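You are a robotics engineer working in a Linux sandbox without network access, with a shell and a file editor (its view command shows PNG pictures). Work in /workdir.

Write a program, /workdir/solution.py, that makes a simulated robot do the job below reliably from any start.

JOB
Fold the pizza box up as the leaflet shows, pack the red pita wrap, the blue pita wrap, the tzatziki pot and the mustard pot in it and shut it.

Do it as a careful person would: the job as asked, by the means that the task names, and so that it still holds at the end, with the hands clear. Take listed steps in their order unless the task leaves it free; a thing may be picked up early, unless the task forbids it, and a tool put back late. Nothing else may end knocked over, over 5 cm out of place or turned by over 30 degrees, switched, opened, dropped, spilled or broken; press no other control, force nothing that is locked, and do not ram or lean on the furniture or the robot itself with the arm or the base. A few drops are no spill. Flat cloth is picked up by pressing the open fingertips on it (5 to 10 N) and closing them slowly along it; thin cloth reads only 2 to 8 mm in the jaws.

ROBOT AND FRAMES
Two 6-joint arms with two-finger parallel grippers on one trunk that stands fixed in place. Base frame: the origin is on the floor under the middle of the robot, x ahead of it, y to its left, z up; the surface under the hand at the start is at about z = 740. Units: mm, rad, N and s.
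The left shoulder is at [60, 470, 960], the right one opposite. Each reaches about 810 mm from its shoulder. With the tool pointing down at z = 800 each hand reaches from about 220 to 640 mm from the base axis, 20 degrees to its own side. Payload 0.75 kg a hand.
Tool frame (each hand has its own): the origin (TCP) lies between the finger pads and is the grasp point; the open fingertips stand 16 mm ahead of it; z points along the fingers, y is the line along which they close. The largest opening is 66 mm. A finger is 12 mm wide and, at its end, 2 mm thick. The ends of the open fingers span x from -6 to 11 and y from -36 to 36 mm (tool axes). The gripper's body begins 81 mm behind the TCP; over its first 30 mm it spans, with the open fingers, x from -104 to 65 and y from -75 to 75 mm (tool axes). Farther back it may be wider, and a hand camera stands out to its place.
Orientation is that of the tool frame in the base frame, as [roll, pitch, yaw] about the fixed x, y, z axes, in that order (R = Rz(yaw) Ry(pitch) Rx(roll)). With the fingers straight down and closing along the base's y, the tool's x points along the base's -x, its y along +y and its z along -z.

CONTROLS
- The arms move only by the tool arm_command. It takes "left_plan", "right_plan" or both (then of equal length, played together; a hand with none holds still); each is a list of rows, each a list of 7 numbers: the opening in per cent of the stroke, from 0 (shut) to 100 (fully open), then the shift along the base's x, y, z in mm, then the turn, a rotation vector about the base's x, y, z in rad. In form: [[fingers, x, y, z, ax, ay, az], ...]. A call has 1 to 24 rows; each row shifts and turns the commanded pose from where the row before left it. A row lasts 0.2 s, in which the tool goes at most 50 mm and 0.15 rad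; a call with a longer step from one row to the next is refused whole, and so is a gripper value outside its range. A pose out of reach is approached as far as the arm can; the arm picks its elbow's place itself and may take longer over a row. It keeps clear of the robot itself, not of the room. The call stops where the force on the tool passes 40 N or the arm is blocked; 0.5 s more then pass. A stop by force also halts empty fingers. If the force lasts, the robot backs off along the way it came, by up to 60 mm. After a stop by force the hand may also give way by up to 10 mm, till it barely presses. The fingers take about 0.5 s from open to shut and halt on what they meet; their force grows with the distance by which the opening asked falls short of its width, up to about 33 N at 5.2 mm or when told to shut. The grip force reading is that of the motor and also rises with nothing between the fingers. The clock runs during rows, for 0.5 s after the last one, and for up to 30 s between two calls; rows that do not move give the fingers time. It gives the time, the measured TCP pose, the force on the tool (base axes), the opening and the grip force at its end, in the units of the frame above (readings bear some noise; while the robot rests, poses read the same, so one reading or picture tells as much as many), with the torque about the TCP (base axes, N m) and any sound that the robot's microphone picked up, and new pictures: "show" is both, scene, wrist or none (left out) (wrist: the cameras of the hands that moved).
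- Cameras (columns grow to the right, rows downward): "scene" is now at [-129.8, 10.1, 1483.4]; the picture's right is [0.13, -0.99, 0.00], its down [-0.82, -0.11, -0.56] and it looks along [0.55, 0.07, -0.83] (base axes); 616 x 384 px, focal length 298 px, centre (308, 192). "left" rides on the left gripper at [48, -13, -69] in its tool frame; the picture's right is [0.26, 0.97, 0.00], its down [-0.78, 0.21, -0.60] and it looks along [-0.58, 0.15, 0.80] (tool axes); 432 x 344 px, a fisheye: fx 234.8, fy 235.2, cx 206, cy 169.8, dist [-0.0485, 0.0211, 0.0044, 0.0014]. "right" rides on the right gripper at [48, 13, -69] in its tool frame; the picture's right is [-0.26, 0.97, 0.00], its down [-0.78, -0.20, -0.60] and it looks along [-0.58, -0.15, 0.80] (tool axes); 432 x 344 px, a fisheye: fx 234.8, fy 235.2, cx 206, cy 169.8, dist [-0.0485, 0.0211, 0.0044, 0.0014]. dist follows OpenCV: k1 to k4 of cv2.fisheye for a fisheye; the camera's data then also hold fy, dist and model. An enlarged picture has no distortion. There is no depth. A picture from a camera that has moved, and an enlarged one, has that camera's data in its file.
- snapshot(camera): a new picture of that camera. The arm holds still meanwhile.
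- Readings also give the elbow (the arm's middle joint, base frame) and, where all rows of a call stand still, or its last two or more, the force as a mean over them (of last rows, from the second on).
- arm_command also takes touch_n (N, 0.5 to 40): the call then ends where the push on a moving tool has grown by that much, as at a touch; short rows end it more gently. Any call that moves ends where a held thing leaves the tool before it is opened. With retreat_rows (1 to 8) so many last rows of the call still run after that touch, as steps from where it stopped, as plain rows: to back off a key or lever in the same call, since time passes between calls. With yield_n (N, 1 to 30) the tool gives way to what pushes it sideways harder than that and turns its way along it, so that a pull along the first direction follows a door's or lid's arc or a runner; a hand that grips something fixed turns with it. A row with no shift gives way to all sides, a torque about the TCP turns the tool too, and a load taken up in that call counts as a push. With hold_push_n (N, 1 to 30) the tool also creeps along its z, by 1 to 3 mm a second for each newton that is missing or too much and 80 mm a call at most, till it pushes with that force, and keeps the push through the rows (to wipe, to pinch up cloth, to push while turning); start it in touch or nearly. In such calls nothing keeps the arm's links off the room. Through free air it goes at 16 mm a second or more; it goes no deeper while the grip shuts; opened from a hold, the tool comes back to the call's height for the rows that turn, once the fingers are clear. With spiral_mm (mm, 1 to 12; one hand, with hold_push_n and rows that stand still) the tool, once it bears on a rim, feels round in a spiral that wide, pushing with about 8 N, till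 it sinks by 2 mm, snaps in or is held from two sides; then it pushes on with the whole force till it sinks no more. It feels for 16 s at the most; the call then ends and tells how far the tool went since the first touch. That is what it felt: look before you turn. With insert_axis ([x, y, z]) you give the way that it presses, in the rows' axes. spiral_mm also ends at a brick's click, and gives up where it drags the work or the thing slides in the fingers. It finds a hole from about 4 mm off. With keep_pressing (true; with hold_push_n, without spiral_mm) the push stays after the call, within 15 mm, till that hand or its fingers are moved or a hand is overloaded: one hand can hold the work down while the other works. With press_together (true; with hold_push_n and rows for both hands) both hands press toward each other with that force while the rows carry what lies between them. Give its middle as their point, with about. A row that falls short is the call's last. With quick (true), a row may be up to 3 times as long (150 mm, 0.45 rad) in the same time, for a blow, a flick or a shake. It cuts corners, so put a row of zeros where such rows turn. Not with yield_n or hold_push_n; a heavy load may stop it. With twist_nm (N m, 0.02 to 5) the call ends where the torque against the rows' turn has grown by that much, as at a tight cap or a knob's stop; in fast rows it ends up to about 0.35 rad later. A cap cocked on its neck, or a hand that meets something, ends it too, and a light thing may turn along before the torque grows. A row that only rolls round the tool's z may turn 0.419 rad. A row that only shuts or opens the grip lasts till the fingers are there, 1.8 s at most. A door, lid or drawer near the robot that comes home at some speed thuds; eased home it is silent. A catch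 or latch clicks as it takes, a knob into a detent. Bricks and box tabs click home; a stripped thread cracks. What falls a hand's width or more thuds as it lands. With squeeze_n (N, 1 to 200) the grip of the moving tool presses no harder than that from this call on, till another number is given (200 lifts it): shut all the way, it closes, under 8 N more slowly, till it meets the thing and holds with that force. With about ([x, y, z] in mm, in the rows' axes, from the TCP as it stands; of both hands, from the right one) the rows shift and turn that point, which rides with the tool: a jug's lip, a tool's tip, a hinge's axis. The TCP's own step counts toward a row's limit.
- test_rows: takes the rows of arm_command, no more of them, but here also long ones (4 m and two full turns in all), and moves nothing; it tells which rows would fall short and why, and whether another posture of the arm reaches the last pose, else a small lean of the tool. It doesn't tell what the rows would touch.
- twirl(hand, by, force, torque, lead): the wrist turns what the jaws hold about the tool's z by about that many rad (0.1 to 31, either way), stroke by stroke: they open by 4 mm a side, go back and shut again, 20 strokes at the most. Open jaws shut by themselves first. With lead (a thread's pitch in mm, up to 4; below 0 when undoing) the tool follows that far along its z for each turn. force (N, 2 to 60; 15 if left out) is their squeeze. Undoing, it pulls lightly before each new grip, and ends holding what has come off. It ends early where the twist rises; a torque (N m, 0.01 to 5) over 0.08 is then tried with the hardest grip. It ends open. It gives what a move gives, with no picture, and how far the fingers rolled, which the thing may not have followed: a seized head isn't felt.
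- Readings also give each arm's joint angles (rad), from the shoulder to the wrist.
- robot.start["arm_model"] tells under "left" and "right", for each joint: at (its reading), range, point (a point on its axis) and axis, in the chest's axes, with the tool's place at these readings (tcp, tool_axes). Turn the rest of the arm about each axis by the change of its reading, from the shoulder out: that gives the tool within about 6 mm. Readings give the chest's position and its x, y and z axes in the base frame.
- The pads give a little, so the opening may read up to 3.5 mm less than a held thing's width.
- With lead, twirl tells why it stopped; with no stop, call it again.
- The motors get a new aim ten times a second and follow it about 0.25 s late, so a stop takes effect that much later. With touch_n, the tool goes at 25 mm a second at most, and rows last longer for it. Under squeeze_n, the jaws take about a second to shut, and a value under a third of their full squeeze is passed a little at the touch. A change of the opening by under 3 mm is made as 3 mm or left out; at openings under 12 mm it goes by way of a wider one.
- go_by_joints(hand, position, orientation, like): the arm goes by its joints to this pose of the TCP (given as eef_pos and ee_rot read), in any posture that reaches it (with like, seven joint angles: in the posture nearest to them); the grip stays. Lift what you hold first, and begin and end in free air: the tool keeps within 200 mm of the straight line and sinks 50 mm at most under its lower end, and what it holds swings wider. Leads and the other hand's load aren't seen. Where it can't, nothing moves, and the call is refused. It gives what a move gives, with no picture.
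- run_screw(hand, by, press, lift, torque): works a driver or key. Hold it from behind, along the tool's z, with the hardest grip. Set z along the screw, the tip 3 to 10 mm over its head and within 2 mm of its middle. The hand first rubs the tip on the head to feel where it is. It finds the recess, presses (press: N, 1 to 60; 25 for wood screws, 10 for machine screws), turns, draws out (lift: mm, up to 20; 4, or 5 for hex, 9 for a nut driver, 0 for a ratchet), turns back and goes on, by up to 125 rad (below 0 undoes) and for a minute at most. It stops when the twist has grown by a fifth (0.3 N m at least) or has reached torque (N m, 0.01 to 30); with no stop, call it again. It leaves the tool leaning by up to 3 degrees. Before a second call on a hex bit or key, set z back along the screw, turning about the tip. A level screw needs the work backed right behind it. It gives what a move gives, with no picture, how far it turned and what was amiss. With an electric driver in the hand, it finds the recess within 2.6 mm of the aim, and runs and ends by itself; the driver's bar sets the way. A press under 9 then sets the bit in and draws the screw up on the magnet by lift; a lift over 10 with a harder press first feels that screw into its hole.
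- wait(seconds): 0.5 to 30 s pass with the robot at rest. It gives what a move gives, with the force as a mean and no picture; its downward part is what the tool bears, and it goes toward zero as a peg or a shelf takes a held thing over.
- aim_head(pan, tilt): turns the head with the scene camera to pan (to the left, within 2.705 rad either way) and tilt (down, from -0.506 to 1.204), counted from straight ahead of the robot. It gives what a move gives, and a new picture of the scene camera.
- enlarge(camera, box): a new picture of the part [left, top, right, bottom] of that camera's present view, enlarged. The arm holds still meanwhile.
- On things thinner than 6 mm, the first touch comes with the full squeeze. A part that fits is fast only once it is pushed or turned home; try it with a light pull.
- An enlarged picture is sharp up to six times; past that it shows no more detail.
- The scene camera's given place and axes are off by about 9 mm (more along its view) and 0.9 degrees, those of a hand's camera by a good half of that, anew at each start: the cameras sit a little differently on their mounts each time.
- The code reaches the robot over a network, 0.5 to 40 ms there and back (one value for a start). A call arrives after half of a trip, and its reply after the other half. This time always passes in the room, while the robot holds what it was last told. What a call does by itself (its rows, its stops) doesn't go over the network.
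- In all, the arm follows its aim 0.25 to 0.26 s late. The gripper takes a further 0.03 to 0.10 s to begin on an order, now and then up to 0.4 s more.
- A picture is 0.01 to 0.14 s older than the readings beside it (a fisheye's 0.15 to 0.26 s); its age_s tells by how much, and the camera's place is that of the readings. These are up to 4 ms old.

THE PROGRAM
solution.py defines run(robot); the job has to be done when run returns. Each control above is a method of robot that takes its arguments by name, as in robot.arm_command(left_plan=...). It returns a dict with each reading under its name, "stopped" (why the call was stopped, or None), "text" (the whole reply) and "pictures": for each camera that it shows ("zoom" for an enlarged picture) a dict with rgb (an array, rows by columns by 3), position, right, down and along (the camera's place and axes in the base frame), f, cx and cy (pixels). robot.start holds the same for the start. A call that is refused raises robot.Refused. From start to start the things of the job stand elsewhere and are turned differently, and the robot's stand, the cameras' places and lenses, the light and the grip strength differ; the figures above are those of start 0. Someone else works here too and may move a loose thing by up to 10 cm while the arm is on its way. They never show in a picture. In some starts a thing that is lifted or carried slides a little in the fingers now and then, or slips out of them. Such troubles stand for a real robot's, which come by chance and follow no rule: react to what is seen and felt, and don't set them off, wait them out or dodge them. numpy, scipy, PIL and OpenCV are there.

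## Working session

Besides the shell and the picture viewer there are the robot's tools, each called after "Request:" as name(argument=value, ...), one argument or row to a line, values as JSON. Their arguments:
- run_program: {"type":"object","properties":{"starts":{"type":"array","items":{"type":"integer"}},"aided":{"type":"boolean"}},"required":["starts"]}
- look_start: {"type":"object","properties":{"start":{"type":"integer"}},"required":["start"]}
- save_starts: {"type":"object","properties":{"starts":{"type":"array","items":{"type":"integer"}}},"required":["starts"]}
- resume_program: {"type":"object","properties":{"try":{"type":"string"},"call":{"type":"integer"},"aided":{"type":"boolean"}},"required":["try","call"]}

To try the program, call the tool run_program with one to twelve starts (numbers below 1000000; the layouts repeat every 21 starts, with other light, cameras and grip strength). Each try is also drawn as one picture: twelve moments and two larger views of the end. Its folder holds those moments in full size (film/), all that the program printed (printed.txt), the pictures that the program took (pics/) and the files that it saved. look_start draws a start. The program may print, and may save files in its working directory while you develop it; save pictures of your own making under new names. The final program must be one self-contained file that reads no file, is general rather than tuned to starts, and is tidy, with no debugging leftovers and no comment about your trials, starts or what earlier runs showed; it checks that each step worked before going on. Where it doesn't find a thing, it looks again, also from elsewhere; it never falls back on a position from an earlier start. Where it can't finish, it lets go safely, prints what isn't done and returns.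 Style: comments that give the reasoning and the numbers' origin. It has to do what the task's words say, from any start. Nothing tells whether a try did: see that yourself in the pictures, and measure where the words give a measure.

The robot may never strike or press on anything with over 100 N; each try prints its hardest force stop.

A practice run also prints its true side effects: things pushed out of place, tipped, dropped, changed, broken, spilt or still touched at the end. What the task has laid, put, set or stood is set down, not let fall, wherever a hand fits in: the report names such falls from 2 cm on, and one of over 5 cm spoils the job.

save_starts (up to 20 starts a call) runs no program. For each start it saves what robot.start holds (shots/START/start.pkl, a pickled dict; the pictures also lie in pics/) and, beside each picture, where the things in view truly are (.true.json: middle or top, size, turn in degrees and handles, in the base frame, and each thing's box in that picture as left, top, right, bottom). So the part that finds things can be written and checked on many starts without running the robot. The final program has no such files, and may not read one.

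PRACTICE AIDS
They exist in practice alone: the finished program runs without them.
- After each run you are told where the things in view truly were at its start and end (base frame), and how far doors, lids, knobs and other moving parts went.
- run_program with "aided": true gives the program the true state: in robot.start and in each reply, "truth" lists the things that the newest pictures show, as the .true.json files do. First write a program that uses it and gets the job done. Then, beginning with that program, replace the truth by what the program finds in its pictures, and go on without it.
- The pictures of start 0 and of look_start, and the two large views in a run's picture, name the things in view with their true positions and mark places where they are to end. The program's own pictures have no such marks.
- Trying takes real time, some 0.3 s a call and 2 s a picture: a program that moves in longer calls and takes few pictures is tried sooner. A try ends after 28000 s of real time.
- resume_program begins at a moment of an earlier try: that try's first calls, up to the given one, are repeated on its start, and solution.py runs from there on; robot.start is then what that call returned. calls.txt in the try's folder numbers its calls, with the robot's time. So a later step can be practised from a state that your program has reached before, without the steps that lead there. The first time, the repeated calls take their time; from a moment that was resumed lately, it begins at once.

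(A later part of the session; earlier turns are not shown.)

Request:
resume_program(
  try="076_start45",
  call=318,
  aided=true,
)

```text
start 45: the program ran to its end; ended at 613 s after 59 calls; force stops 0; side effects: none; picture: runs/077_start45/film.png
truly, at the start (base frame, mm): pizza box middle [416.0, 186.0, 741.0], turned -169.0 degrees; red pita wrap middle [646.0, 367.0, 757.0], turned 71.0 degrees; pizza box inside top [417.0, 185.0, 743.0], turned -169.0 degrees; blue pita wrap middle [510.0, -303.0, 757.0], turned -10.0 degrees; tzatziki pot middle [302.0, 506.0, 756.0], turned -15.0 degrees; mustard pot middle [314.0, -262.0, 756.0], turned -121.0 degrees; pizza box wall top middle [385.0, 342.0, 741.0], turned to 0.0 degrees (shut 90.0, open 0.0); pizza box inner wall middle [380.0, 369.0, 741.0], turned to 0.0 degrees (shut 90.0, open 0.0); pizza box front wall middle [390.0, 315.0, 741.0], turned to -0.0 degrees (shut 90.0, open 0.0); pizza box right front ear middle [267.0, 291.0, 741.0], turned to -0.0 degrees (shut 90.0, open 0.0); pizza box right lid wing middle [353.0, -92.0, 741.0], turned to 0.0 degrees (shut 90.0, open 0.0); pizza box left front ear middle [514.0, 341.0, 741.0], turned to -0.0 degrees (shut 90.0, open 0.0); pizza box right side middle [293.0, 162.0, 741.0], turned to 0.0 degrees (shut 90.0, open 0.0); pizza box right back ear middle [318.0, 33.0, 741.0], turned to 0.0 degrees (shut 90.0, open 0.0); pizza box lid middle [467.0, -66.0, 741.0], turned to 0.0 degrees (shut 90.0, open 0.0); pizza box left side middle [540.0, 211.0, 741.0], turned to 0.0 degrees (shut 90.0, open 0.0)
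truly, at the end (base frame, mm): pizza box middle [392.0, 142.0, 742.0], turned -178.0 degrees; red pita wrap middle [573.0, 432.0, 757.0], turned 90.0 degrees; pizza box inside top [392.0, 141.0, 743.0], turned -178.0 degrees; blue pita wrap middle [508.0, -393.0, 757.0], turned 90.0 degrees; tzatziki pot middle [302.0, 506.0, 756.0], turned -15.0 degrees; mustard pot middle [316.0, -392.0, 756.0], turned -121.0 degrees; pizza box inner wall middle [386.0, 329.0, 742.0], turned to -0.1 degrees (shut 90.0, open 0.0); pizza box wall top middle [387.0, 301.0, 742.0], turned to -0.1 degrees (shut 90.0, open 0.0); pizza box right front ear middle [313.0, 251.0, 768.0], turned to 75.5 degrees (shut 90.0, open 0.0); pizza box front wall middle [388.0, 273.0, 742.0], turned to 0.4 degrees (shut 90.0, open 0.0); pizza box left front ear middle [466.0, 254.0, 771.0], turned to 78.2 degrees (shut 90.0, open 0.0); pizza box lid flap middle [403.0, -236.0, 742.0], turned to 0.1 degrees (shut 90.0, open 0.0); pizza box right side middle [288.0, 139.0, 766.0], turned to 84.8 degrees (shut 90.0, open 0.0); pizza box right lid wing middle [283.0, -122.0, 742.0], turned to 0.2 degrees (shut 90.0, open 0.0); pizza box left side middle [498.0, 145.0, 766.0], turned to 79.8 degrees (shut 90.0, open 0.0); pizza box lid middle [399.0, -115.0, 741.0], turned to 0.0 degrees (shut 90.0, open 0.0)
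truly, parts that move: pizza box wall top turns from 90 (shut) to 0 (open) degrees: 0 at the start, -0.1 to 0 on the way, -0.1 at the end; pizza box inner wall turns from 90 (shut) to 0 (open) degrees: 0 at the start, -0.1 to 0 on the way, -0.1 at the end; pizza box front wall turns from 90 (shut) to 0 (open) degrees: -0 at the start, -0 to 0.6 on the way, 0.4 at the end; pizza box right front ear turns from 90 (shut) to 0 (open) degrees: -0 at the start, -73.4 to 129.1 on the way, 75.5 at the end; pizza box right lid wing turns from 90 (shut) to 0 (open) degrees: 0 at the start, 0 to 0.3 on the way, 0.2 at the end; pizza box left front ear turns from 90 (shut) to 0 (open) degrees: -0 at the start, -78.9 to 133.6 on the way, 78.2 at the end; pizza box right side turns from 90 (shut) to 0 (open) degrees: 0 at the start, 0 to 159.2 on the way, 84.8 at the end; pizza box right back ear turns from 90 (shut) to 0 (open) degrees: 0 at the start, -73.3 to 150.1 on the way, 88.7 at the end
```

```bash
cd /workdir; wc -l src/*.py; cat src/h_run.py src/z_debug.py; cat dev/mk.sh
```

```text
   210 src/a_geometry.py
   248 src/b_vision.py
   105 src/b_wares.py
   186 src/c_arms.py
   105 src/d_watch.py
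   210 src/e_bench.py
   237 src/f_carry.py
   539 src/g_fold.py
    36 src/h_run.py
     8 src/x_collect.py
    74 src/z_debug.py
  1958 total


def steps(job):
    """The job in order: what each step does, the step and its arguments."""
    sides = 'near', 'far'
    return [('look the blank over', job.look_around),
            ('make room', job.move_to, TRAY_PLACE),
            *((f'lift the {side} side', job.pry_side, side) for side in sides),
            *((f'fold the {side} side', job.fold_side, side) for side in sides),
            *((f'fold the {side} {end} ear', job.fold_ear, side, end) for end in ('front', 'back') for side in sides),
            ('raise the front wall', job.raise_front),
            ('roll the front wall over', job.roll_front),
            ('latch the tabs', job.latch),
            ('fold the back wall', job.tip_up),
            *((f'lift the {name}', job.raise_edge, name) for name in ('lid flap', 'far wing', 'near wing')),
            *((f'fold the {side} wing', job.fold_wing, side) for side in ('far', 'near')),
            ('fold the lid flap', job.fold_flap),
            ('lower the tray', job.lower_tray),
            *((f'pack the {name}', job.pack, name) for name in THINGS),
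            ('shut the lid', job.shut)]


def run(robot):
    job = Folder(robot)
    job = resumed(job)  #D
    todo = steps(job)
    todo = rest(todo)  #D
    try:
        while todo:
            job.insist(*todo[0])
            todo.pop(0)
    except Stuck:
        job.let_go_safely()
        print('Not done:', ', '.join(step[0] for step in todo))
    finally:  #D
        dump()  #D


import pickle as _pickle
np.set_printoptions(precision=1, suppress=True, linewidth=200)
_LOG, _TRUTH = [], {}
def _short(n): return ''.join(w[0] for w in n.split()[:-1]).upper() + n.split()[-1]
def _out(*a):
    with open('out.txt', 'a') as f: f.write(' '.join(f'{x:.1f}' if isinstance(x, float) else str(x) for x in a) + '\n')
def record(arms, control, arguments, reply):
    slim = {k: v for k, v in reply.items() if k != 'text'}
    _LOG.append(dict(name=control, kw=arguments, r=slim, t=arms.reply['time_s'], aim={h: tuple(a) for h, a in arms.aim.items()}, state=dict(arms.state)))
    for x in reply.get('truth') or []:
        n = x['name'].replace('pizza box ', '').replace('left', 'far').replace('right', 'near').replace('lid wing', 'wing')
        _TRUTH[n] = dict(x, i=len(_LOG))
    if reply.get('heard'): note(arms, 'HEARD', reply['heard'])
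    if reply.get('stopped'): note(arms, 'STOP', reply['stopped'][:150])
def note(arms, *a, quiet=False):
    if not (quiet and len(a) == 1): _out(f"#{len(_LOG)} {arms.reply['time_s']:.0f}s", *a)
def report(watch, share, creases):
    s = watch.state; b = _TRUTH.get('pizza box'); fresh = {n: x for n, x in _TRUTH.items() if x['i'] == len(_LOG)}
    e = vec(s['x'] - b['centre'][0], s['y'] - b['centre'][1], s['yaw'] - b['yaw'] % 360 + 180) if 'pizza box' in fresh and b['tilt'] < 5 else ''
    t = lambda n: f"/{fresh[n]['now']:.0f}" if n in fresh else ''
    note(watch.arms, ' look' + '!' * bool(creases), vec(s['x'], s['y'], s['yaw']), f'q={share:.2f}', e,
         *[f"{_short(n)}={s.get(n, 0):.0f}{t(n)}" for n in CREASES + ['tray'] if n in creases or (n in fresh and abs(fresh[n]['now'] - s.get(n, 0) - s.get('tray', 0) * (n == 'back wall')) > 9)])
def dump(): _pickle.dump(_LOG, open('log.pkl', 'wb'))
def truth_of(name, place):
    t = _TRUTH.get(name)
    if not t or place is None: return ''
    return f"err {place[:2] - t['centre'][:2]} {(place[2] - t['yaw']) % 180 - 90 if 'wrap' in name else 0:.0f} z={t['centre'][2]} tilt={t['tilt']}"
def angles(arms, tag=''):
    note(arms, ' ', tag, *[f"{_short(n)}={x['now']:.0f}" for n, x in _TRUTH.items() if x['i'] == len(_LOG) and abs(x.get('now', 0)) > 4])
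def peek(job, name):
    if not job.arms.robot.start.get('truth'): return ''
    job.watch.box_picture(job.state)
    return ' '.join(f"{_short(n)}={x['now']:.0f}" for n, x in _TRUTH.items() if x['i'] == len(_LOG) and 'now' in x and (n == name or (not name and abs(x['now']) > 4)))
def wrist_check(job, hand):
    s, (q,) = fit([job.watch.from_hand(hand)], job.state, {'x': 4, 'y': 4, 'yaw': 0.5}, (25, 16, 10, 6, 4))
    return f"wrist={values(s, ('x', 'y', 'yaw')) - values(job.state, ('x', 'y', 'yaw'))} q={q:.1f}"
RESUME, UNTIL, FROM, _MARKS, _AT = None, None, None, {}, {}
def mark(job, what):
    robot, job.arms.robot = job.arms.robot, None
    reply, job.arms.reply = job.arms.reply, {k: v for k, v in job.arms.reply.items() if k != 'pictures'}
    scene = job.watch.scene; job.watch.scene = None
    if scene: _MARKS['scene'] = scene.data
    if what in [s[0] for s in steps(job)]: _AT['step'] = what
    _MARKS[len(_LOG)] = _pickle.dumps(_plain((_AT['step'], what, {k: v for k, v in vars(job).items() if k not in ('arms', 'watch')}, vars(job.arms), {k: v for k, v in vars(job.watch).items() if k != 'arms'})))
    job.arms.robot, job.arms.reply, job.watch.scene = robot, reply, scene
    if what not in [s[0] for s in steps(job)]: note(job.arms, 'MARK', what)
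    _pickle.dump(_MARKS, open('marks.pkl', 'wb'))
def _plain(x):
    if isinstance(x, Aim): return ('AIM', *x)
    if isinstance(x, dict): return {k: _plain(v) for k, v in x.items()}
    if isinstance(x, tuple): return tuple(_plain(v) for v in x)
    return x
def _typed(x):
    if isinstance(x, tuple) and len(x) == 5 and isinstance(x[0], str) and x[0] == 'AIM': return Aim(*x[1:])
    if isinstance(x, dict): return {k: _typed(v) for k, v in x.items()}
    if isinstance(x, tuple): return tuple(_typed(v) for v in x)
    return x
def resumed(job):
    if RESUME:
        folder, n = RESUME; M = _pickle.load(open(f'/workdir/runs/{folder}/marks.pkl', 'rb')); robot = job.arms.robot
        _AT['step'], _AT['what'], a, b, c = _typed(_pickle.loads(M[n]))
        vars(job).update(a); vars(job.arms).update(b); vars(job.watch).update(c)
        job.arms.robot = robot; job.arms.state = job.watch.state = job.state; job.watch.scene = Picture('scene', M['scene'])
        _LOG.extend([None] * n)
        if 'tipped' in job.state: job.state['tray'] = job.state.pop('tipped'); job.watch.loose.pop('tipped', 0)
        if FROM: _AT['step'] = _AT['what'] = FROM
    return job
def rest(todo):
    names = [s[0] for s in todo]
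    todo = todo[names.index(_AT['step']) if RESUME else 0:names.index(UNTIL) + 1 if UNTIL else None]
    if RESUME and _AT['what'] != _AT['step']: todo[0] = (todo[0][0], getattr(todo[0][1].__self__, _AT['what']))
    return todo
#!/bin/bash
# development build: the source parts, the debug hooks and optional lines of python
cd /workdir/src; cat [a-h]_*.py z_debug.py > ../solution.py; for l in "$@"; do echo "$l" >> ../solution.py; done; python3 -m py_compile ../solution.py
```

```bash
cd /workdir; cat src/g_fold.py
```

```text
# ------------------------------------------------------------------------------ folding
#
# A crease that was held for 7 s springs back to 0.6 of the angle it was bent to, so each panel
# is bent far past upright. A fresh crease takes up to 8 N at the panel's edge, which would
# move the box, so the other hand holds it.

SETTING_TIME = 7
# For each panel that is pried off the table: the hand, a point of the crease, the panel's
# width there, how far inside the crease the inner finger stands, and the outer finger.
PRIES = {'near side': ('left', (-101.5, 0), 49.7, 10, 1),
         'far side': ('left', (101.5, 45), 49.7, 8, 1),
         'wall top': ('left', (0, 155.7), 55.3, 6.3, 1),
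         'near wing': ('right', (-97, -290), 39.7, 12, -1),
         'far wing': ('right', (97, -290), 39.7, 12, -1),
         'lid flap': ('right', (0, -358.6), 41.9, 12, -1)}
TRAY = {name: 90 for name in CREASES if name.endswith(('side', 'ear', 'top', 'front wall', 'inner wall'))}
ON_BACK_WALL = 0, -146
EAR = (-50, 30), (133, 124)  #D
SIGN = {'near': -1, 'far': 1, 'front': 1, 'back': -1}


class Folder(Carrier):
    """The leaflet's steps."""

    def expect(self, angles, spread=8):
        self.state.update(angles)
        self.watch.loose.update(dict.fromkeys(angles, spread))

    def fix(self, angles):
        """Take creases as known that can no longer move."""
        self.state.update(angles)
        self.watch.loose = {name: spread for name, spread in self.watch.loose.items() if name not in angles}

    def read(self, *names, low=-60, high=130):
        """Measure creases in a new picture."""
        self.watch.look({name: np.arange(low, high, 3.0) for name in names})
        self.watch.loose.update(dict.fromkeys(names, 6))

    def confirm(self, name, least):
        if self.angle(name) < least:
            raise Setback(f'the {name} stands at only {self.angle(name):.0f} degrees')

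    def look_around(self):
        self.arms.park(*SIDE, height=240)
        # From here the scene camera has the whole table in view.
        self.watch.aim_head(0.08, 0.95)
        self.watch.survey()

    def move_to(self, place):
        self.withdraw(*SIDE)
        self.watch.look()
        self.clear_way([place, LID_PLACE])
        for _ in range(3):
            if self.off_place(place) > 10:
                self.drag(place)
        if self.off_place(place) > 16:
            raise Setback('the box does not slide into place')

    def settle_at(self, place):
        """Work drifts the box; 16 mm is what the arms' reach allows."""
        self.watch.look()
        if self.off_place(place) > 16:
            self.move_to(place)

    def pry(self, name):
        """Lift a panel that lies flat, too thin to get a finger under. One fingertip stands on the
        card inside the crease and the other on the table against the panel's edge. The jaws
        squeeze, too lightly to buckle it, and roll up about the inner tip, so that the edge
        rides on the outer pad; the crease gives way between them."""
        hand, crease, width, inside, outer = PRIES[name]
        arms, out, crease, span = self.arms, PANELS[name].out, vec(*crease, 0), width + inside

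        def at(roll, z, shift, press=0, pull=0, gap=span, asked=None):
            c, s = np.cos(rad(roll)), np.sin(rad(roll))
            return self.aim(crease + out * (shift - inside) + UP * z, axes(out * s - UP * c, outer * (out * c + UP * s)),
                            gap if asked is None else asked, -UP * press - out * pull, TIP - EY * outer * gap / 2)

        def tip(finger):
            return self.where(hand, TIP + EY * finger * outer * arms.gap(hand) / 2) - crease

        # Feel the table with the outer tip, 7 mm off the edge, then the card with the inner one.
        self.reach(**{hand: lambda: at(-6, 11.4, 7)})
        log = f'pry {name} {wrist_check(self, hand)}'  #D
        arms.go(hand, at(-6, 5.8, 7), at(-6, 5.8, 7, 14), step=3)
        table = tip(1)[2]
        arms.go(hand, *(at(roll, 2.4, 7, 14) for roll in (-2.5, 0, 0)), step=3, swing=0.03)
        card = tip(-1)[2]
        level = deg(np.arcsin((table - card) / span)) - 0.1
        log += f' zo={table:.1f} zi={card:.1f} out={tip(1) @ out - width:.1f}'  #D
        # Slide the outer tip along the table up to the edge.
        arms.go(hand, at(level - 2, card + 2, 7, 4), at(level - 2, card + 2, -2, 4, 2), step=2, swing=0.03)
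        for pull in (4, 6, 8):
            log += f' {tip(1) @ out - width:.1f}/{tip(1)[2] - table:.1f}'  #D
            if tip(1) @ out - width > -0.5:
                arms.go(hand, at(level - 2, card + 2, -2, 4, pull), step=2)
        shift = tip(1) @ out - width
        arms.go(hand, at(level - 2, card + 2, shift, 12, 3), at(level, card, shift, 23, 12), swing=0.02)

        def pinch(roll, gap=span):
            return at(roll, card, shift, 23, 6 if again else 12, gap, asked=span - 22)

        # At first the edge sits on the very end of the pad and creeps off it, so the first bend is
        # small and brief. It leaves the edge some mm up, for a second bend with a safer hold.
        wide = min(STROKE, span + 6)
        bends = [(False, 15, 22, 9, 1), (True, 8, 38, 16, 3)]
        for again, squeeze, bend, rows, time in bends[int(self.angle(name) > 7):]:
            if again:
                level += 1
                arms.go(hand, at(level, card, shift, 12, 0, wide), at(level, card, shift, 23, 0, wide), swing=0.06)
            arms.go(hand, *[pinch(level)] * 4, step=2, squeeze_n=squeeze)
            for _ in range(5):
                before = arms.gap(hand)
                arms.wait(0.5)
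                if before - arms.gap(hand) < 0.3:
                    break
            log += f' | seat d={-tip(-1) @ out:.0f} g={arms.gap(hand)}'  #D
            for _ in range(0 if again else 4):
                # Both tips have to be down, or the outer one slips over the edge.
                outer_up, inner_up = tip(1)[2] - table, tip(-1)[2] - card
                log += f' {outer_up:.1f}/{inner_up:.1f}'  #D
                if outer_up < 0.15 and inner_up < 0.25:
                    break
                level -= np.clip(1.3 * deg((outer_up - inner_up) / span), -0.7, 0.7)
                arms.go(hand, pinch(level), pinch(level))
            arms.go(hand, *(pinch(roll, span - again * roll / 6) for roll in np.linspace(level, bend, rows + 1)[1:]), swing=0.07)
            log += f' [{bend}: g={arms.gap(hand)} d={-tip(-1) @ out:.0f}'  #D
            arms.wait(time)
            log += f' {arms.gap(hand)}]'  #D
            # The inner tip stays where it is while the jaws open.
            gaps = [*np.arange(arms.gap(hand) + 4, wide - 2, 5), wide]
            arms.go(hand, Aim(push=-8 * UP), *(at(bend, card, shift, 8, 0, gap) for gap in gaps))
            log += ' ' + peek(self, name)  #D
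        note(arms, log)  #D
        arms.go(hand, *(at(roll, card + dz, 0, gap=STROKE) for roll, dz in ((bend, 0), (bend, 10), (0.6 * bend, 50))),
                squeeze_n=200)
        arms.park(hand)
        self.expect({name: 25})
        self.read(name, low=0, high=60)

    def raise_edge(self, name, least=18):
        for _ in range(3):
            if self.angle(name) < least:
                if name.endswith('wing'):
                    self.square_lid()
                self.pry(name)
        self.confirm(name, least)

    def square_lid(self):
        """Work on the wings swings the lid about the pinned tray, in the end out of the arm's reach.
        A finger against the end of the pried flap swings it back."""
        def at(x):
            return self.aim((np.sign(way) * (x - 90), -381, 6), tool((1, 0)))

        self.watch.look()
        way = self.errand(-381 * EY, LID_PLACE)[0]
        if abs(way) > 16:
            self.reach(right=lambda: at(-12))
            self.arms.go('right', at(abs(way) + 2), step=4)
            note(self.arms, 'square', way, self.arms.lag('right'), vec(self.arms.reply['right_wrist_force']))  #D
            self.withdraw('right')
            self.watch.look()

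    def stroke(self, hand, name, spot, R, finger, sink, start, end, force, most, tolerance):
        """Bend a pried panel over to the angle end with the inside of one finger on its free edge,
        pushing harder, up to most, till it is there. Hold it and let it back."""
        arms = self.arms

        def at(angle, force=0, inward=0):
            aim = self.on(name, {name: angle}, spot, R, force, finger, 60, sink)
            return aim._replace(push=aim.push - box_frame(self.state)[0] @ placed(name, {name: angle})[0] @ PANELS[name].out * inward)

        def outside():
            return at(start)._replace(p=at(start).p + box_frame(self.state)[0] @ PANELS[name].out * 10)

        self.reach(**{hand: outside})
        # While the panel is low, a push towards the crease keeps the finger against its edge.
        arms.go(hand, *(at(angle, np.interp(angle, (start, start + 20, 130, end), (1.5, 3.5, 5, force)),
                           np.interp(angle, (50, 70), (5, 0))) for angle in [*range(start, end, 6), end]), step=6)
        for _ in range(8):
            push = arms.aim[hand].push
            short = arms.lag(hand) @ unit(push)
            if short < tolerance or norm(push) >= most:
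                break
            arms.go(hand, *[Aim(push=push + unit(push) * np.clip(1.2 * short, 2, 6))] * 2)
        note(arms, f'stroke {name} short={short:.1f} F={norm(push):.0f} {peek(self, name)}')  #D
        arms.wait(SETTING_TIME)
        arms.go(hand, *(at(angle) for angle in range(end, int(0.5 * end), -12)), step=8)
        arms.lift(hand, 60)
        arms.park(hand)

    def side_tool(self, side):
        return tool((-1, 0), (0, -1), 15 if side == 'far' else 0)

    def pry_side(self, side):
        self.settle_at(TRAY_PLACE)
        self.raise_edge(side + ' side')

    def fold_side(self, side):
        name, sign = side + ' side', SIGN[side]
        self.pry_side(side)
        self.hold((0, -90))
        self.stroke('left', name, (sign * 151.2, 50), self.side_tool(side), -sign, 15, 22, 163, 14, 30, 0.7)
        # Bent that far, the wall sets its ears on the flat card and so turns them outwards.
        self.expect({name: 95, side + ' front ear': -40, side + ' back ear': -40})
        self.read(name, low=0)
        self.confirm(name, 78)

    def fold_ear(self, side, end):
        """Turn an ear in with one finger, while the other finger backs the side wall."""
        arms, wall, name, sx, sy = self.arms, side + ' side', f'{side} {end} ear', SIGN[side], SIGN[end]
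        # The hand leans more for the far back ear, which it would not reach otherwise.
        lean = ((0.5, -0.87), 22) if name == 'far back ear' else ((1, 0), 8)
        bend = 138 if end == 'front' else 152

        def at(angle, wall_angle, force=0, off=0):
            # The fingers sink as they go, so that their friction keeps the tray down. If it
            # tipped backwards, a back ear would catch on the edge of the back wall.
            spot = sx * np.interp(angle, *EAR), sy * 144
            # On the way down the jaws are wide open, so that the other finger misses the wall's top.
            angles, gap = {wall: wall_angle, name: angle}, STROKE if off else 56
            wall_R, wall_t = placed(wall, angles)
            for heading in rad(np.arange(75, -70, -1)):
                R = tool(sy * vec(sx * np.sin(heading), sy * np.cos(heading)), *lean)
                p, normal = against(name, angles, spot, R, sy, gap)
                other = (p - normal * off + finger_points(-sy, gap) @ R.T - wall_t) @ wall_R
                if other[sx * other[:, 0] < 151.2, 2].min(initial=99) < CARD + 2 * off:
                    break
            return self.on(name, angles, spot, R, force, sy, gap, off=off)

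        self.settle_at(TRAY_PLACE)
        self.read(name)
        start, upright = int(min(self.angle(name), 50)) - 10, self.angle(wall)
        self.hold((0, -90) if end == 'front' else (0, -290))
        self.reach(left=lambda: at(start, upright, off=8))
        # The wall is drawn out to 84 degrees: past 93, the ear's corner catches on the floor.
        arms.go('left', *(at(angle, np.interp(angle, (start, start + 35), (upright, 84)), 1.5)
                          for angle in [*range(start + 10, bend, 10), bend]), step=6)
        note(arms, f'ear {name} from {start} {upright:.0f} lag={arms.lag("left")} {peek(self, name)}')  #D
        arms.wait(SETTING_TIME)
        arms.go('left', *(at(angle, np.interp(angle, (60, 110), (96, 86))) for angle in range(bend, 60, -12)), step=8)
        arms.lift('left', 60)
        self.withdraw(*(('left',) if end == 'front' else SIDE))
        self.expect({name: 82, wall: 85})
        self.read(name)
        self.confirm(name, 62)

    def straighten_side(self, side):
        """Nudge a side wall upright, so that its ear stands behind the rising front wall."""
        name, sign = side + ' side', SIGN[side]

        def at(angle, force=0):
            return self.on(name, {name: angle}, (sign * 151.2, 60), self.side_tool(side), force, -sign, 60, 15)

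        self.reach(left=lambda: at(68))
        self.arms.go('left', at(80), *[at(95, 3)] * 3, step=4)
        self.arms.go('left', at(80), step=4)
        self.arms.lift('left', 60)
        self.expect({name: 90})

    def raise_front(self):
        """Take the pried inner wall between the jaws and pull the front wall up by it."""
        arms = self.arms

        def scoop(y, z):
            return self.aim((0, y, z), axes(vec(0, -1, -1), vec(0, 1, -1)), 26, point=TIP + 13 * EY)

        def grip(wall, curl, gap):
            # The lower pad stays on the card while the jaws are open.
            R, t = placed('inner wall', {'front wall': wall, 'wall top': 0.4 * curl, 'inner wall': 0.6 * curl})
            point = TIP + EY * max(gap - CARD, 0) / 2
            return self.aim(R @ vec(0, 196, CARD / 2) + t, axes(-R[:, 1], -R[:, 2]), gap, point=point)

        self.settle_at(TRAY_PLACE)
        if self.angle('front wall') < 8:
            self.raise_edge('wall top', 8)
            self.settle_at(TRAY_PLACE)
        self.hold((0, -30), flipped=True)
        for side in ('near', 'far'):
            self.straighten_side(side)
        self.reach(left=lambda: scoop(222, 4))
        arms.go('left', scoop(199, 3.5), step=4)
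        arms.go('left', scoop(199, 10), scoop(196, 18), grip(0, 45, 26), step=4)
        arms.go('left', *(grip(0, 45, gap) for gap in (20, 14, 8, 0, 0, 0)), step=4)
        note(arms, f'front grip {arms.gap("left")} {peek(self, "inner wall")}')  #D
        arms.go('left', *(grip(wall, np.interp(wall, (0, 60, 94), (45, 20, 10)), 0) for wall in range(4, 95, 6)),
                step=6, swing=0.06)
        note(arms, f'front raised {arms.gap("left")} {arms.lag("left")} {peek(self, "front wall")}')  #D
        arms.wait(SETTING_TIME)
        arms.go('left', *(grip(wall, 10, 0) for wall in range(88, 55, -6)), *[Aim(gap=20)] * 3, step=6, swing=0.06)
        self.withdraw('left')
        self.expect({'front wall': 49, 'wall top': 10, 'inner wall': 20})
        self.read('front wall', low=0)
        if self.angle('front wall') < 35:
            self.read('front wall', 'wall top', low=0, high=60)
        self.confirm('front wall', 35)

    def roll_front(self):
        """Roll the inner wall over the ears with the leading finger, then pinch it home against the
        other finger, which stays outside the front wall."""
        arms = self.arms

        def at(wall, curl, gap=50, moment=0, off=0):
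            # Two creases share the curl, and whichever gives first takes most of it. Only a push
            # close to them loads the wall top's enough more to make sure that it is that one.
            curl = max(curl, rolled)
            spot, top = np.interp(curl, (85, 110), (174, 198)), np.interp(curl, (13, 100, 150), (0, 70, 85))
            angles = {'front wall': wall, 'wall top': top, 'inner wall': curl - top}
            R = tool((0, 1), (0, -1), np.interp(curl, (35, 90), (20, 0)))
            if gap is None:
                gap = 110 - (against('inner wall', angles, (0, spot), R, -1)[0] + R @ TIP)[1]
            return self.on('inner wall', angles, (0, spot), R, 1000 * moment / (spot - 155.7), -1, gap, off=off)

        def astride(gap, z, asked=None, force=0):
            return self.aim((0, 109 - gap / 2, z), tool((0, 1)), gap if asked is None else asked, -UP * force)

        self.hold((0, -30), flipped=True)
        rolled = 0
        if self.angle('wall top') > 30:
            # It has been begun before.
            self.read('wall top', low=0, high=80)
            rolled = self.angle('wall top') + self.angle('inner wall')
        self.reach(left=lambda: at(53, 10, off=12))
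        arms.go('left', *(at(53 + 37 * k, 10 + 20 * k, moment=0.12 * k) for k in np.linspace(0, 1, 9)), step=5)
        self.expect({'wall top': 52, 'inner wall': 22})
        arms.go('left', *(at(90, curl, moment=0.27) for curl in range(35, 86, 5)), step=3)
        note(arms, f'creased {arms.lag("left")} {vec(arms.reply["left_wrist_force"])} {peek(self, "")}')  #D
        arms.go('left', *(at(90, curl, moment=0.25) for curl in range(90, 111, 4)), step=5)
        arms.go('left', *(at(90, curl, None, 0.13 if curl > 130 else 0.25) for curl in (114, 120, 128, 136, 143, 150)), step=5)
        note(arms, f'rolled {arms.lag("left")} {peek(self, "")}')  #D
        arms.go('left', astride(34, 18), astride(39, 11), astride(39, 8), step=4)
        arms.go('left', *(astride(gap, z) for gap, z in ((35, 8), (31, 8), (27, 8), (23, 8), (19, 9), (15, 10))),
                *[astride(9, 11, 0)] * 4)
        arms.wait(2)
        # Sliding down in a light grip, the pads draw the tabs into their slots.
        arms.go('left', *[astride(9, 11, 0)] * 3, squeeze_n=8)
        arms.go('left', astride(9, 3.2, 0, 8), *[astride(9, 3.2, 0, 14)] * 3, step=2)
        note(arms, f'rubbed {arms.gap("left")} {self.where("left")} {peek(self, "")}')  #D
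        home = arms.gap('left') < 14
        arms.go('left', *[astride(9, 8, 46)] * 4, squeeze_n=200)
        arms.lift('left', 70)
        if not home:
            raise Setback('the inner wall does not go home')
        self.withdraw(*SIDE)
        self.fix(TRAY)
        self.watch.look()

    def latch(self):
        """Press the rolled wall down, so that its two tabs are right home in the floor."""
        def at(z, force=0):
            return self.aim((0, 102.5, z), tool((1, 0)), 0, -UP * force)

        self.reach(left=lambda: at(62))
        self.arms.go('left', at(53), at(52, 14), *[at(51, 24)] * 3, step=3)
        note(self.arms, f'press {self.where("left")} {peek(self, "")}')  #D
        self.arms.lift('left', 40)
        self.arms.park('left')
        if self.arms.clicks < 2:
            raise Setback('the tabs have not both clicked')

    def on_front(self, tipped, force=0, off=0):
        """The left fingertips on the outside of the front wall of the tipped tray."""
        R, t = placed('floor', {'tray': tipped})
        return self.aim(R @ vec(0, 109.6 + off, 34) + t, tool((0, 1), (0, -1), 45), 0, -R[:, 1] * force)

    def tip_up(self):
        """Fold the back wall up by tipping the tray onto it. The lid stays flat on the table, where
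        its wings and flap can be pried, and the left hand pins the box by the tray's top."""
        arms = self.arms
        if self.held_at != ON_BACK_WALL:
            self.settle_at(LID_PLACE)
            self.hold(ON_BACK_WALL, flipped=True)
        self.read('tray', low=0, high=100)
        start = min(int(self.angle('tray')), 85)
        self.reach(self.tallest() + 70, left=lambda: self.on_front(start, off=10))
        # The fingertips lift the tray by friction alone, which takes most at first.
        arms.go('left', self.on_front(start), *[self.on_front(start, 16)] * 2, step=4)
        arms.go('left', *(self.on_front(angle, np.interp(angle, (20, 60), (16, 10)))
                          for angle in [*range(start + 5, 90, 5), 90]), step=10)
        self.expect({'tray': 90})
        self.read('tray', low=0, high=100)
        self.confirm('tray', 75)
        self.held_at = 'left'
        self.recover()

    def recover(self):
        """A stop by force ends all pushing. While the tray is tipped, one hand has to go on pinning."""
        if self.held_at == 'left' and self.tipped():
            self.arms.go('left', self.on_front(90, 24)._replace(p=None, R=None))
            self.withdraw('right')
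        elif self.held_at == ON_BACK_WALL:
            self.arms.go('right', Aim(push=-24 * UP))
            self.withdraw('left')
        else:
            super().recover()

    def fold_wing(self, side):
        """Fold a wing past upright, so that it passes inside the side wall."""
        name, sign = side + ' wing', SIGN[side]
        self.raise_edge(name)
        self.square_lid()
        self.stroke('right', name, (sign * 138.2, -240), tool((1, 0), (0, 1), 25), sign, 10, 30, 168, 8, 18, 1)
        self.expect({name: 100})
        self.read(name, low=0)
        # Against the lid, the camera sees little of the near wing but whether it sticks out.
        self.confirm(name, 86 if side == 'far' else 60)
        self.fix({name: np.clip(self.angle(name), 92, 104)})

    def fold_flap(self):
        """Fold the flap short of upright: pressing against the front wall, it keeps the lid shut."""
        self.raise_edge('lid flap')
        self.stroke('right', 'lid flap', (0, -400.5), tool((0, 1)), -1, 10, 30, 122, 6, 10, 1.5)
        self.expect({'lid flap': 72})
        self.read('lid flap', low=0)
        self.confirm('lid flap', 58)
        self.fix({'lid flap': self.angle('lid flap')})

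    def let_go_safely(self):
        for step in (self.recover, self.lower_tray) if self.tipped() else (self.recover,):
            with suppress(Setback):
                step()
        with suppress(Setback):
            self.withdraw(*SIDE)

    def lower_tray(self):
        """Let the tray down again, with the lid pinned so that it cannot fall."""
        def on_lid(tilt, force=0, angle=0):
            R = leaning((0.3, 0.95), tilt)
            return self.aim((0, -106.5 - 95 * np.cos(rad(angle)), on_card(R) + 95 * np.sin(rad(angle))), R, 0, -UP * force)

        arms = self.arms
        if self.tipped():
            self.reach(right=lambda: on_lid(35, angle=5))
            arms.go('right', on_lid(35), on_lid(35, 15), step=6)
            arms.go('left', *(self.on_front(angle, 3) for angle in range(90, -1, -5)), self.on_front(0, off=15), step=8)
            self.held_at = None
            self.fix({'tray': 0})
            self.expect({'back wall': 25, 'lid': -2}, 3)
            note(arms, f'lowered {peek(self, "")}')  #D
            # The lid rises after the fingers, and its flap would catch a leaning hand.
            arms.go('right', *(on_lid(tilt, 6) for tilt in range(35, -1, -5)),
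                    *(on_lid(0, 0, angle) for angle in range(0, 50, 5)), step=5)
        arms.park(*SIDE, height=self.tallest() + 45)
        self.read('back wall', low=0, high=70)

    def on_lid(self, swing, force=0, off=0):
        """The right fingertips on the outside of the lid, far enough from its end to leave the left
        hand room. The swing is the back wall's angle plus the lid's: 180 degrees when shut."""
        angles = {'back wall': min(swing, 90), 'lid': max(swing - 90, 0)}
        spot = 0, np.interp(swing, (60, 100), (-348, -320))
        return self.on('lid', angles, spot, leaning((0.3, 0.95), 45), force, off=off)

    def swing_lid(self, start, end, force=2, step=5):
        self.arms.go('right', *(self.on_lid(swing, force) for swing in [*np.arange(start, end, 4), end]), step=step)
        note(self.arms, f'lid {end} {self.arms.lag("right")} {peek(self, "")}')  #D

    def before_flap(self, y, z):
        """The shut left fingers, leaning so that the side of their wedge is an upright face, and
        30 mm off the middle to miss the right hand's camera."""
        return self.aim((30, y, z), tool((0, 1), (0, -1), 25))

    def tuck_flap(self):
        """Carry the flap's edge in along its arc, over the front wall, and lower it behind that. The
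        fingertip ends 5 mm above the wall and 7 mm inside it."""
        arms, arc = self.arms, ((135, 100), (131, 86), (124, 74), (114, 64), (102, 58), (91, 57))
        arms.cross({'left': self.before_flap(160, 104)}, 70)
        arms.go('left', self.before_flap(144, 104), step=4)
        arms.trim('left')
        arms.go('left', *(self.before_flap(y, z) for y, z in arc), step=4)
        note(arms, f'tuck {arms.lag("left")} {peek(self, "")}')  #D
        arms.move({'left': [self.before_flap(y, 57) for y in (91, 91, 91, 93, 96)],
                   'right': [self.on_lid(swing, 3) for swing in (162, 165, 168, 170, 172)]}, step=3)
        note(arms, f'tucked {arms.lag("left")} {arms.lag("right")} {peek(self, "")}')  #D
        arms.go('left', self.before_flap(110, 62), self.before_flap(170, 90), step=10)
        arms.park('left')

    def raise_lid(self):
        """Swing the lid up for the first time, while the left hand holds the tray by its front wall.
        The lid's crease is fresh and stiff, so the back wall stands up before it gives."""
        def behind_lid():
            aim = self.on_lid(start, off=15)
            return aim._replace(p=aim.p - box_frame(self.state)[0] @ EY * 40)

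        arms, start = self.arms, self.angle('back wall') + self.angle('lid')
        self.settle_tray()
        self.grip_wall()
        self.reach(self.tallest() + 45, right=behind_lid)
        arms.go('right', self.on_lid(start, off=15), step=8)
        self.swing_lid(start, 120, 1, 10)
        # The hand leaves low and outwards, since the flap now hangs over it.
        arms.go('left', *[self.on_wall(30)] * 3, self.on_wall(30, 38), self.before_flap(160, 70),
                step=10, squeeze_n=200)
        self.swing_lid(120, 159)

    def regain_lid(self):
        """Take up a lid that has sprung back. Both creases now give alike, and a back wall that lags
        sets the wings down on the ears; so the push starts just above it and slides out later."""
        def at(share, spot=-176, force=2, off=0):
            angles = dict(zip(('back wall', 'lid'), start + share * (vec(90, 69) - start)))
            return self.on('lid', angles, (0, spot), leaning((0.3, 0.95), 58 - 13 * share), force, off=off)

        start = values(self.state, ('back wall', 'lid'))
        self.reach(self.tallest() + 45, right=lambda: at(0, force=0, off=25))
        self.arms.go('right', *(at(share) for share in np.linspace(0, 1, 8)), step=3)
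        note(self.arms, f'regained {self.arms.lag("right")} {peek(self, "")}')  #D
        self.arms.go('right', at(1, -320), step=6)
        note(self.arms, f'slid {self.arms.lag("right")} {peek(self, "")}')  #D

    def shut(self):
        """Shut the lid with the wings and the flap inside, and see that it stays so."""
        arms = self.arms
        self.read('back wall', 'lid', low=-3, high=94)
        (self.raise_lid if self.angle('lid') < 20 else self.regain_lid)()
        self.held_at = 'right'
        # This is where the lid springs to if it gets loose.
        self.expect({'back wall': 54, 'lid': 54})
        for _ in range(3):
            self.tuck_flap()
            self.swing_lid(172, 179, step=4)
            # A flap that stays outside holds the fingertips 8 mm up.
            if arms.lag('right')[2] > -4.5:
                break
            arms.go('right', self.on_lid(170), self.on_lid(155), self.on_lid(159, 2), step=5)
        else:
            raise Setback('the flap does not go in')
        arms.go('right', *[self.on_lid(180, 6)] * 4)
        arms.wait(SETTING_TIME)
        note(arms, f'lid pressed {self.where("right")} {peek(self, "")}')  #D
        arms.go('right', *(self.on_lid(swing) for swing in range(180, 99, -10)), step=8)
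        self.held_at = None
        arms.park(*SIDE, height=260)
        arms.wait(10)
        if spot_thing(self.watch.table(), self.state, 'tzatziki pot') is not None:
            raise Setback('the lid does not stay down')
        self.expect({'back wall': 88, 'lid': 92}, 2)
        self.read('lid', low=30, high=96)
        angles(arms, 'END')  #D
        self.confirm('lid', 84)
```

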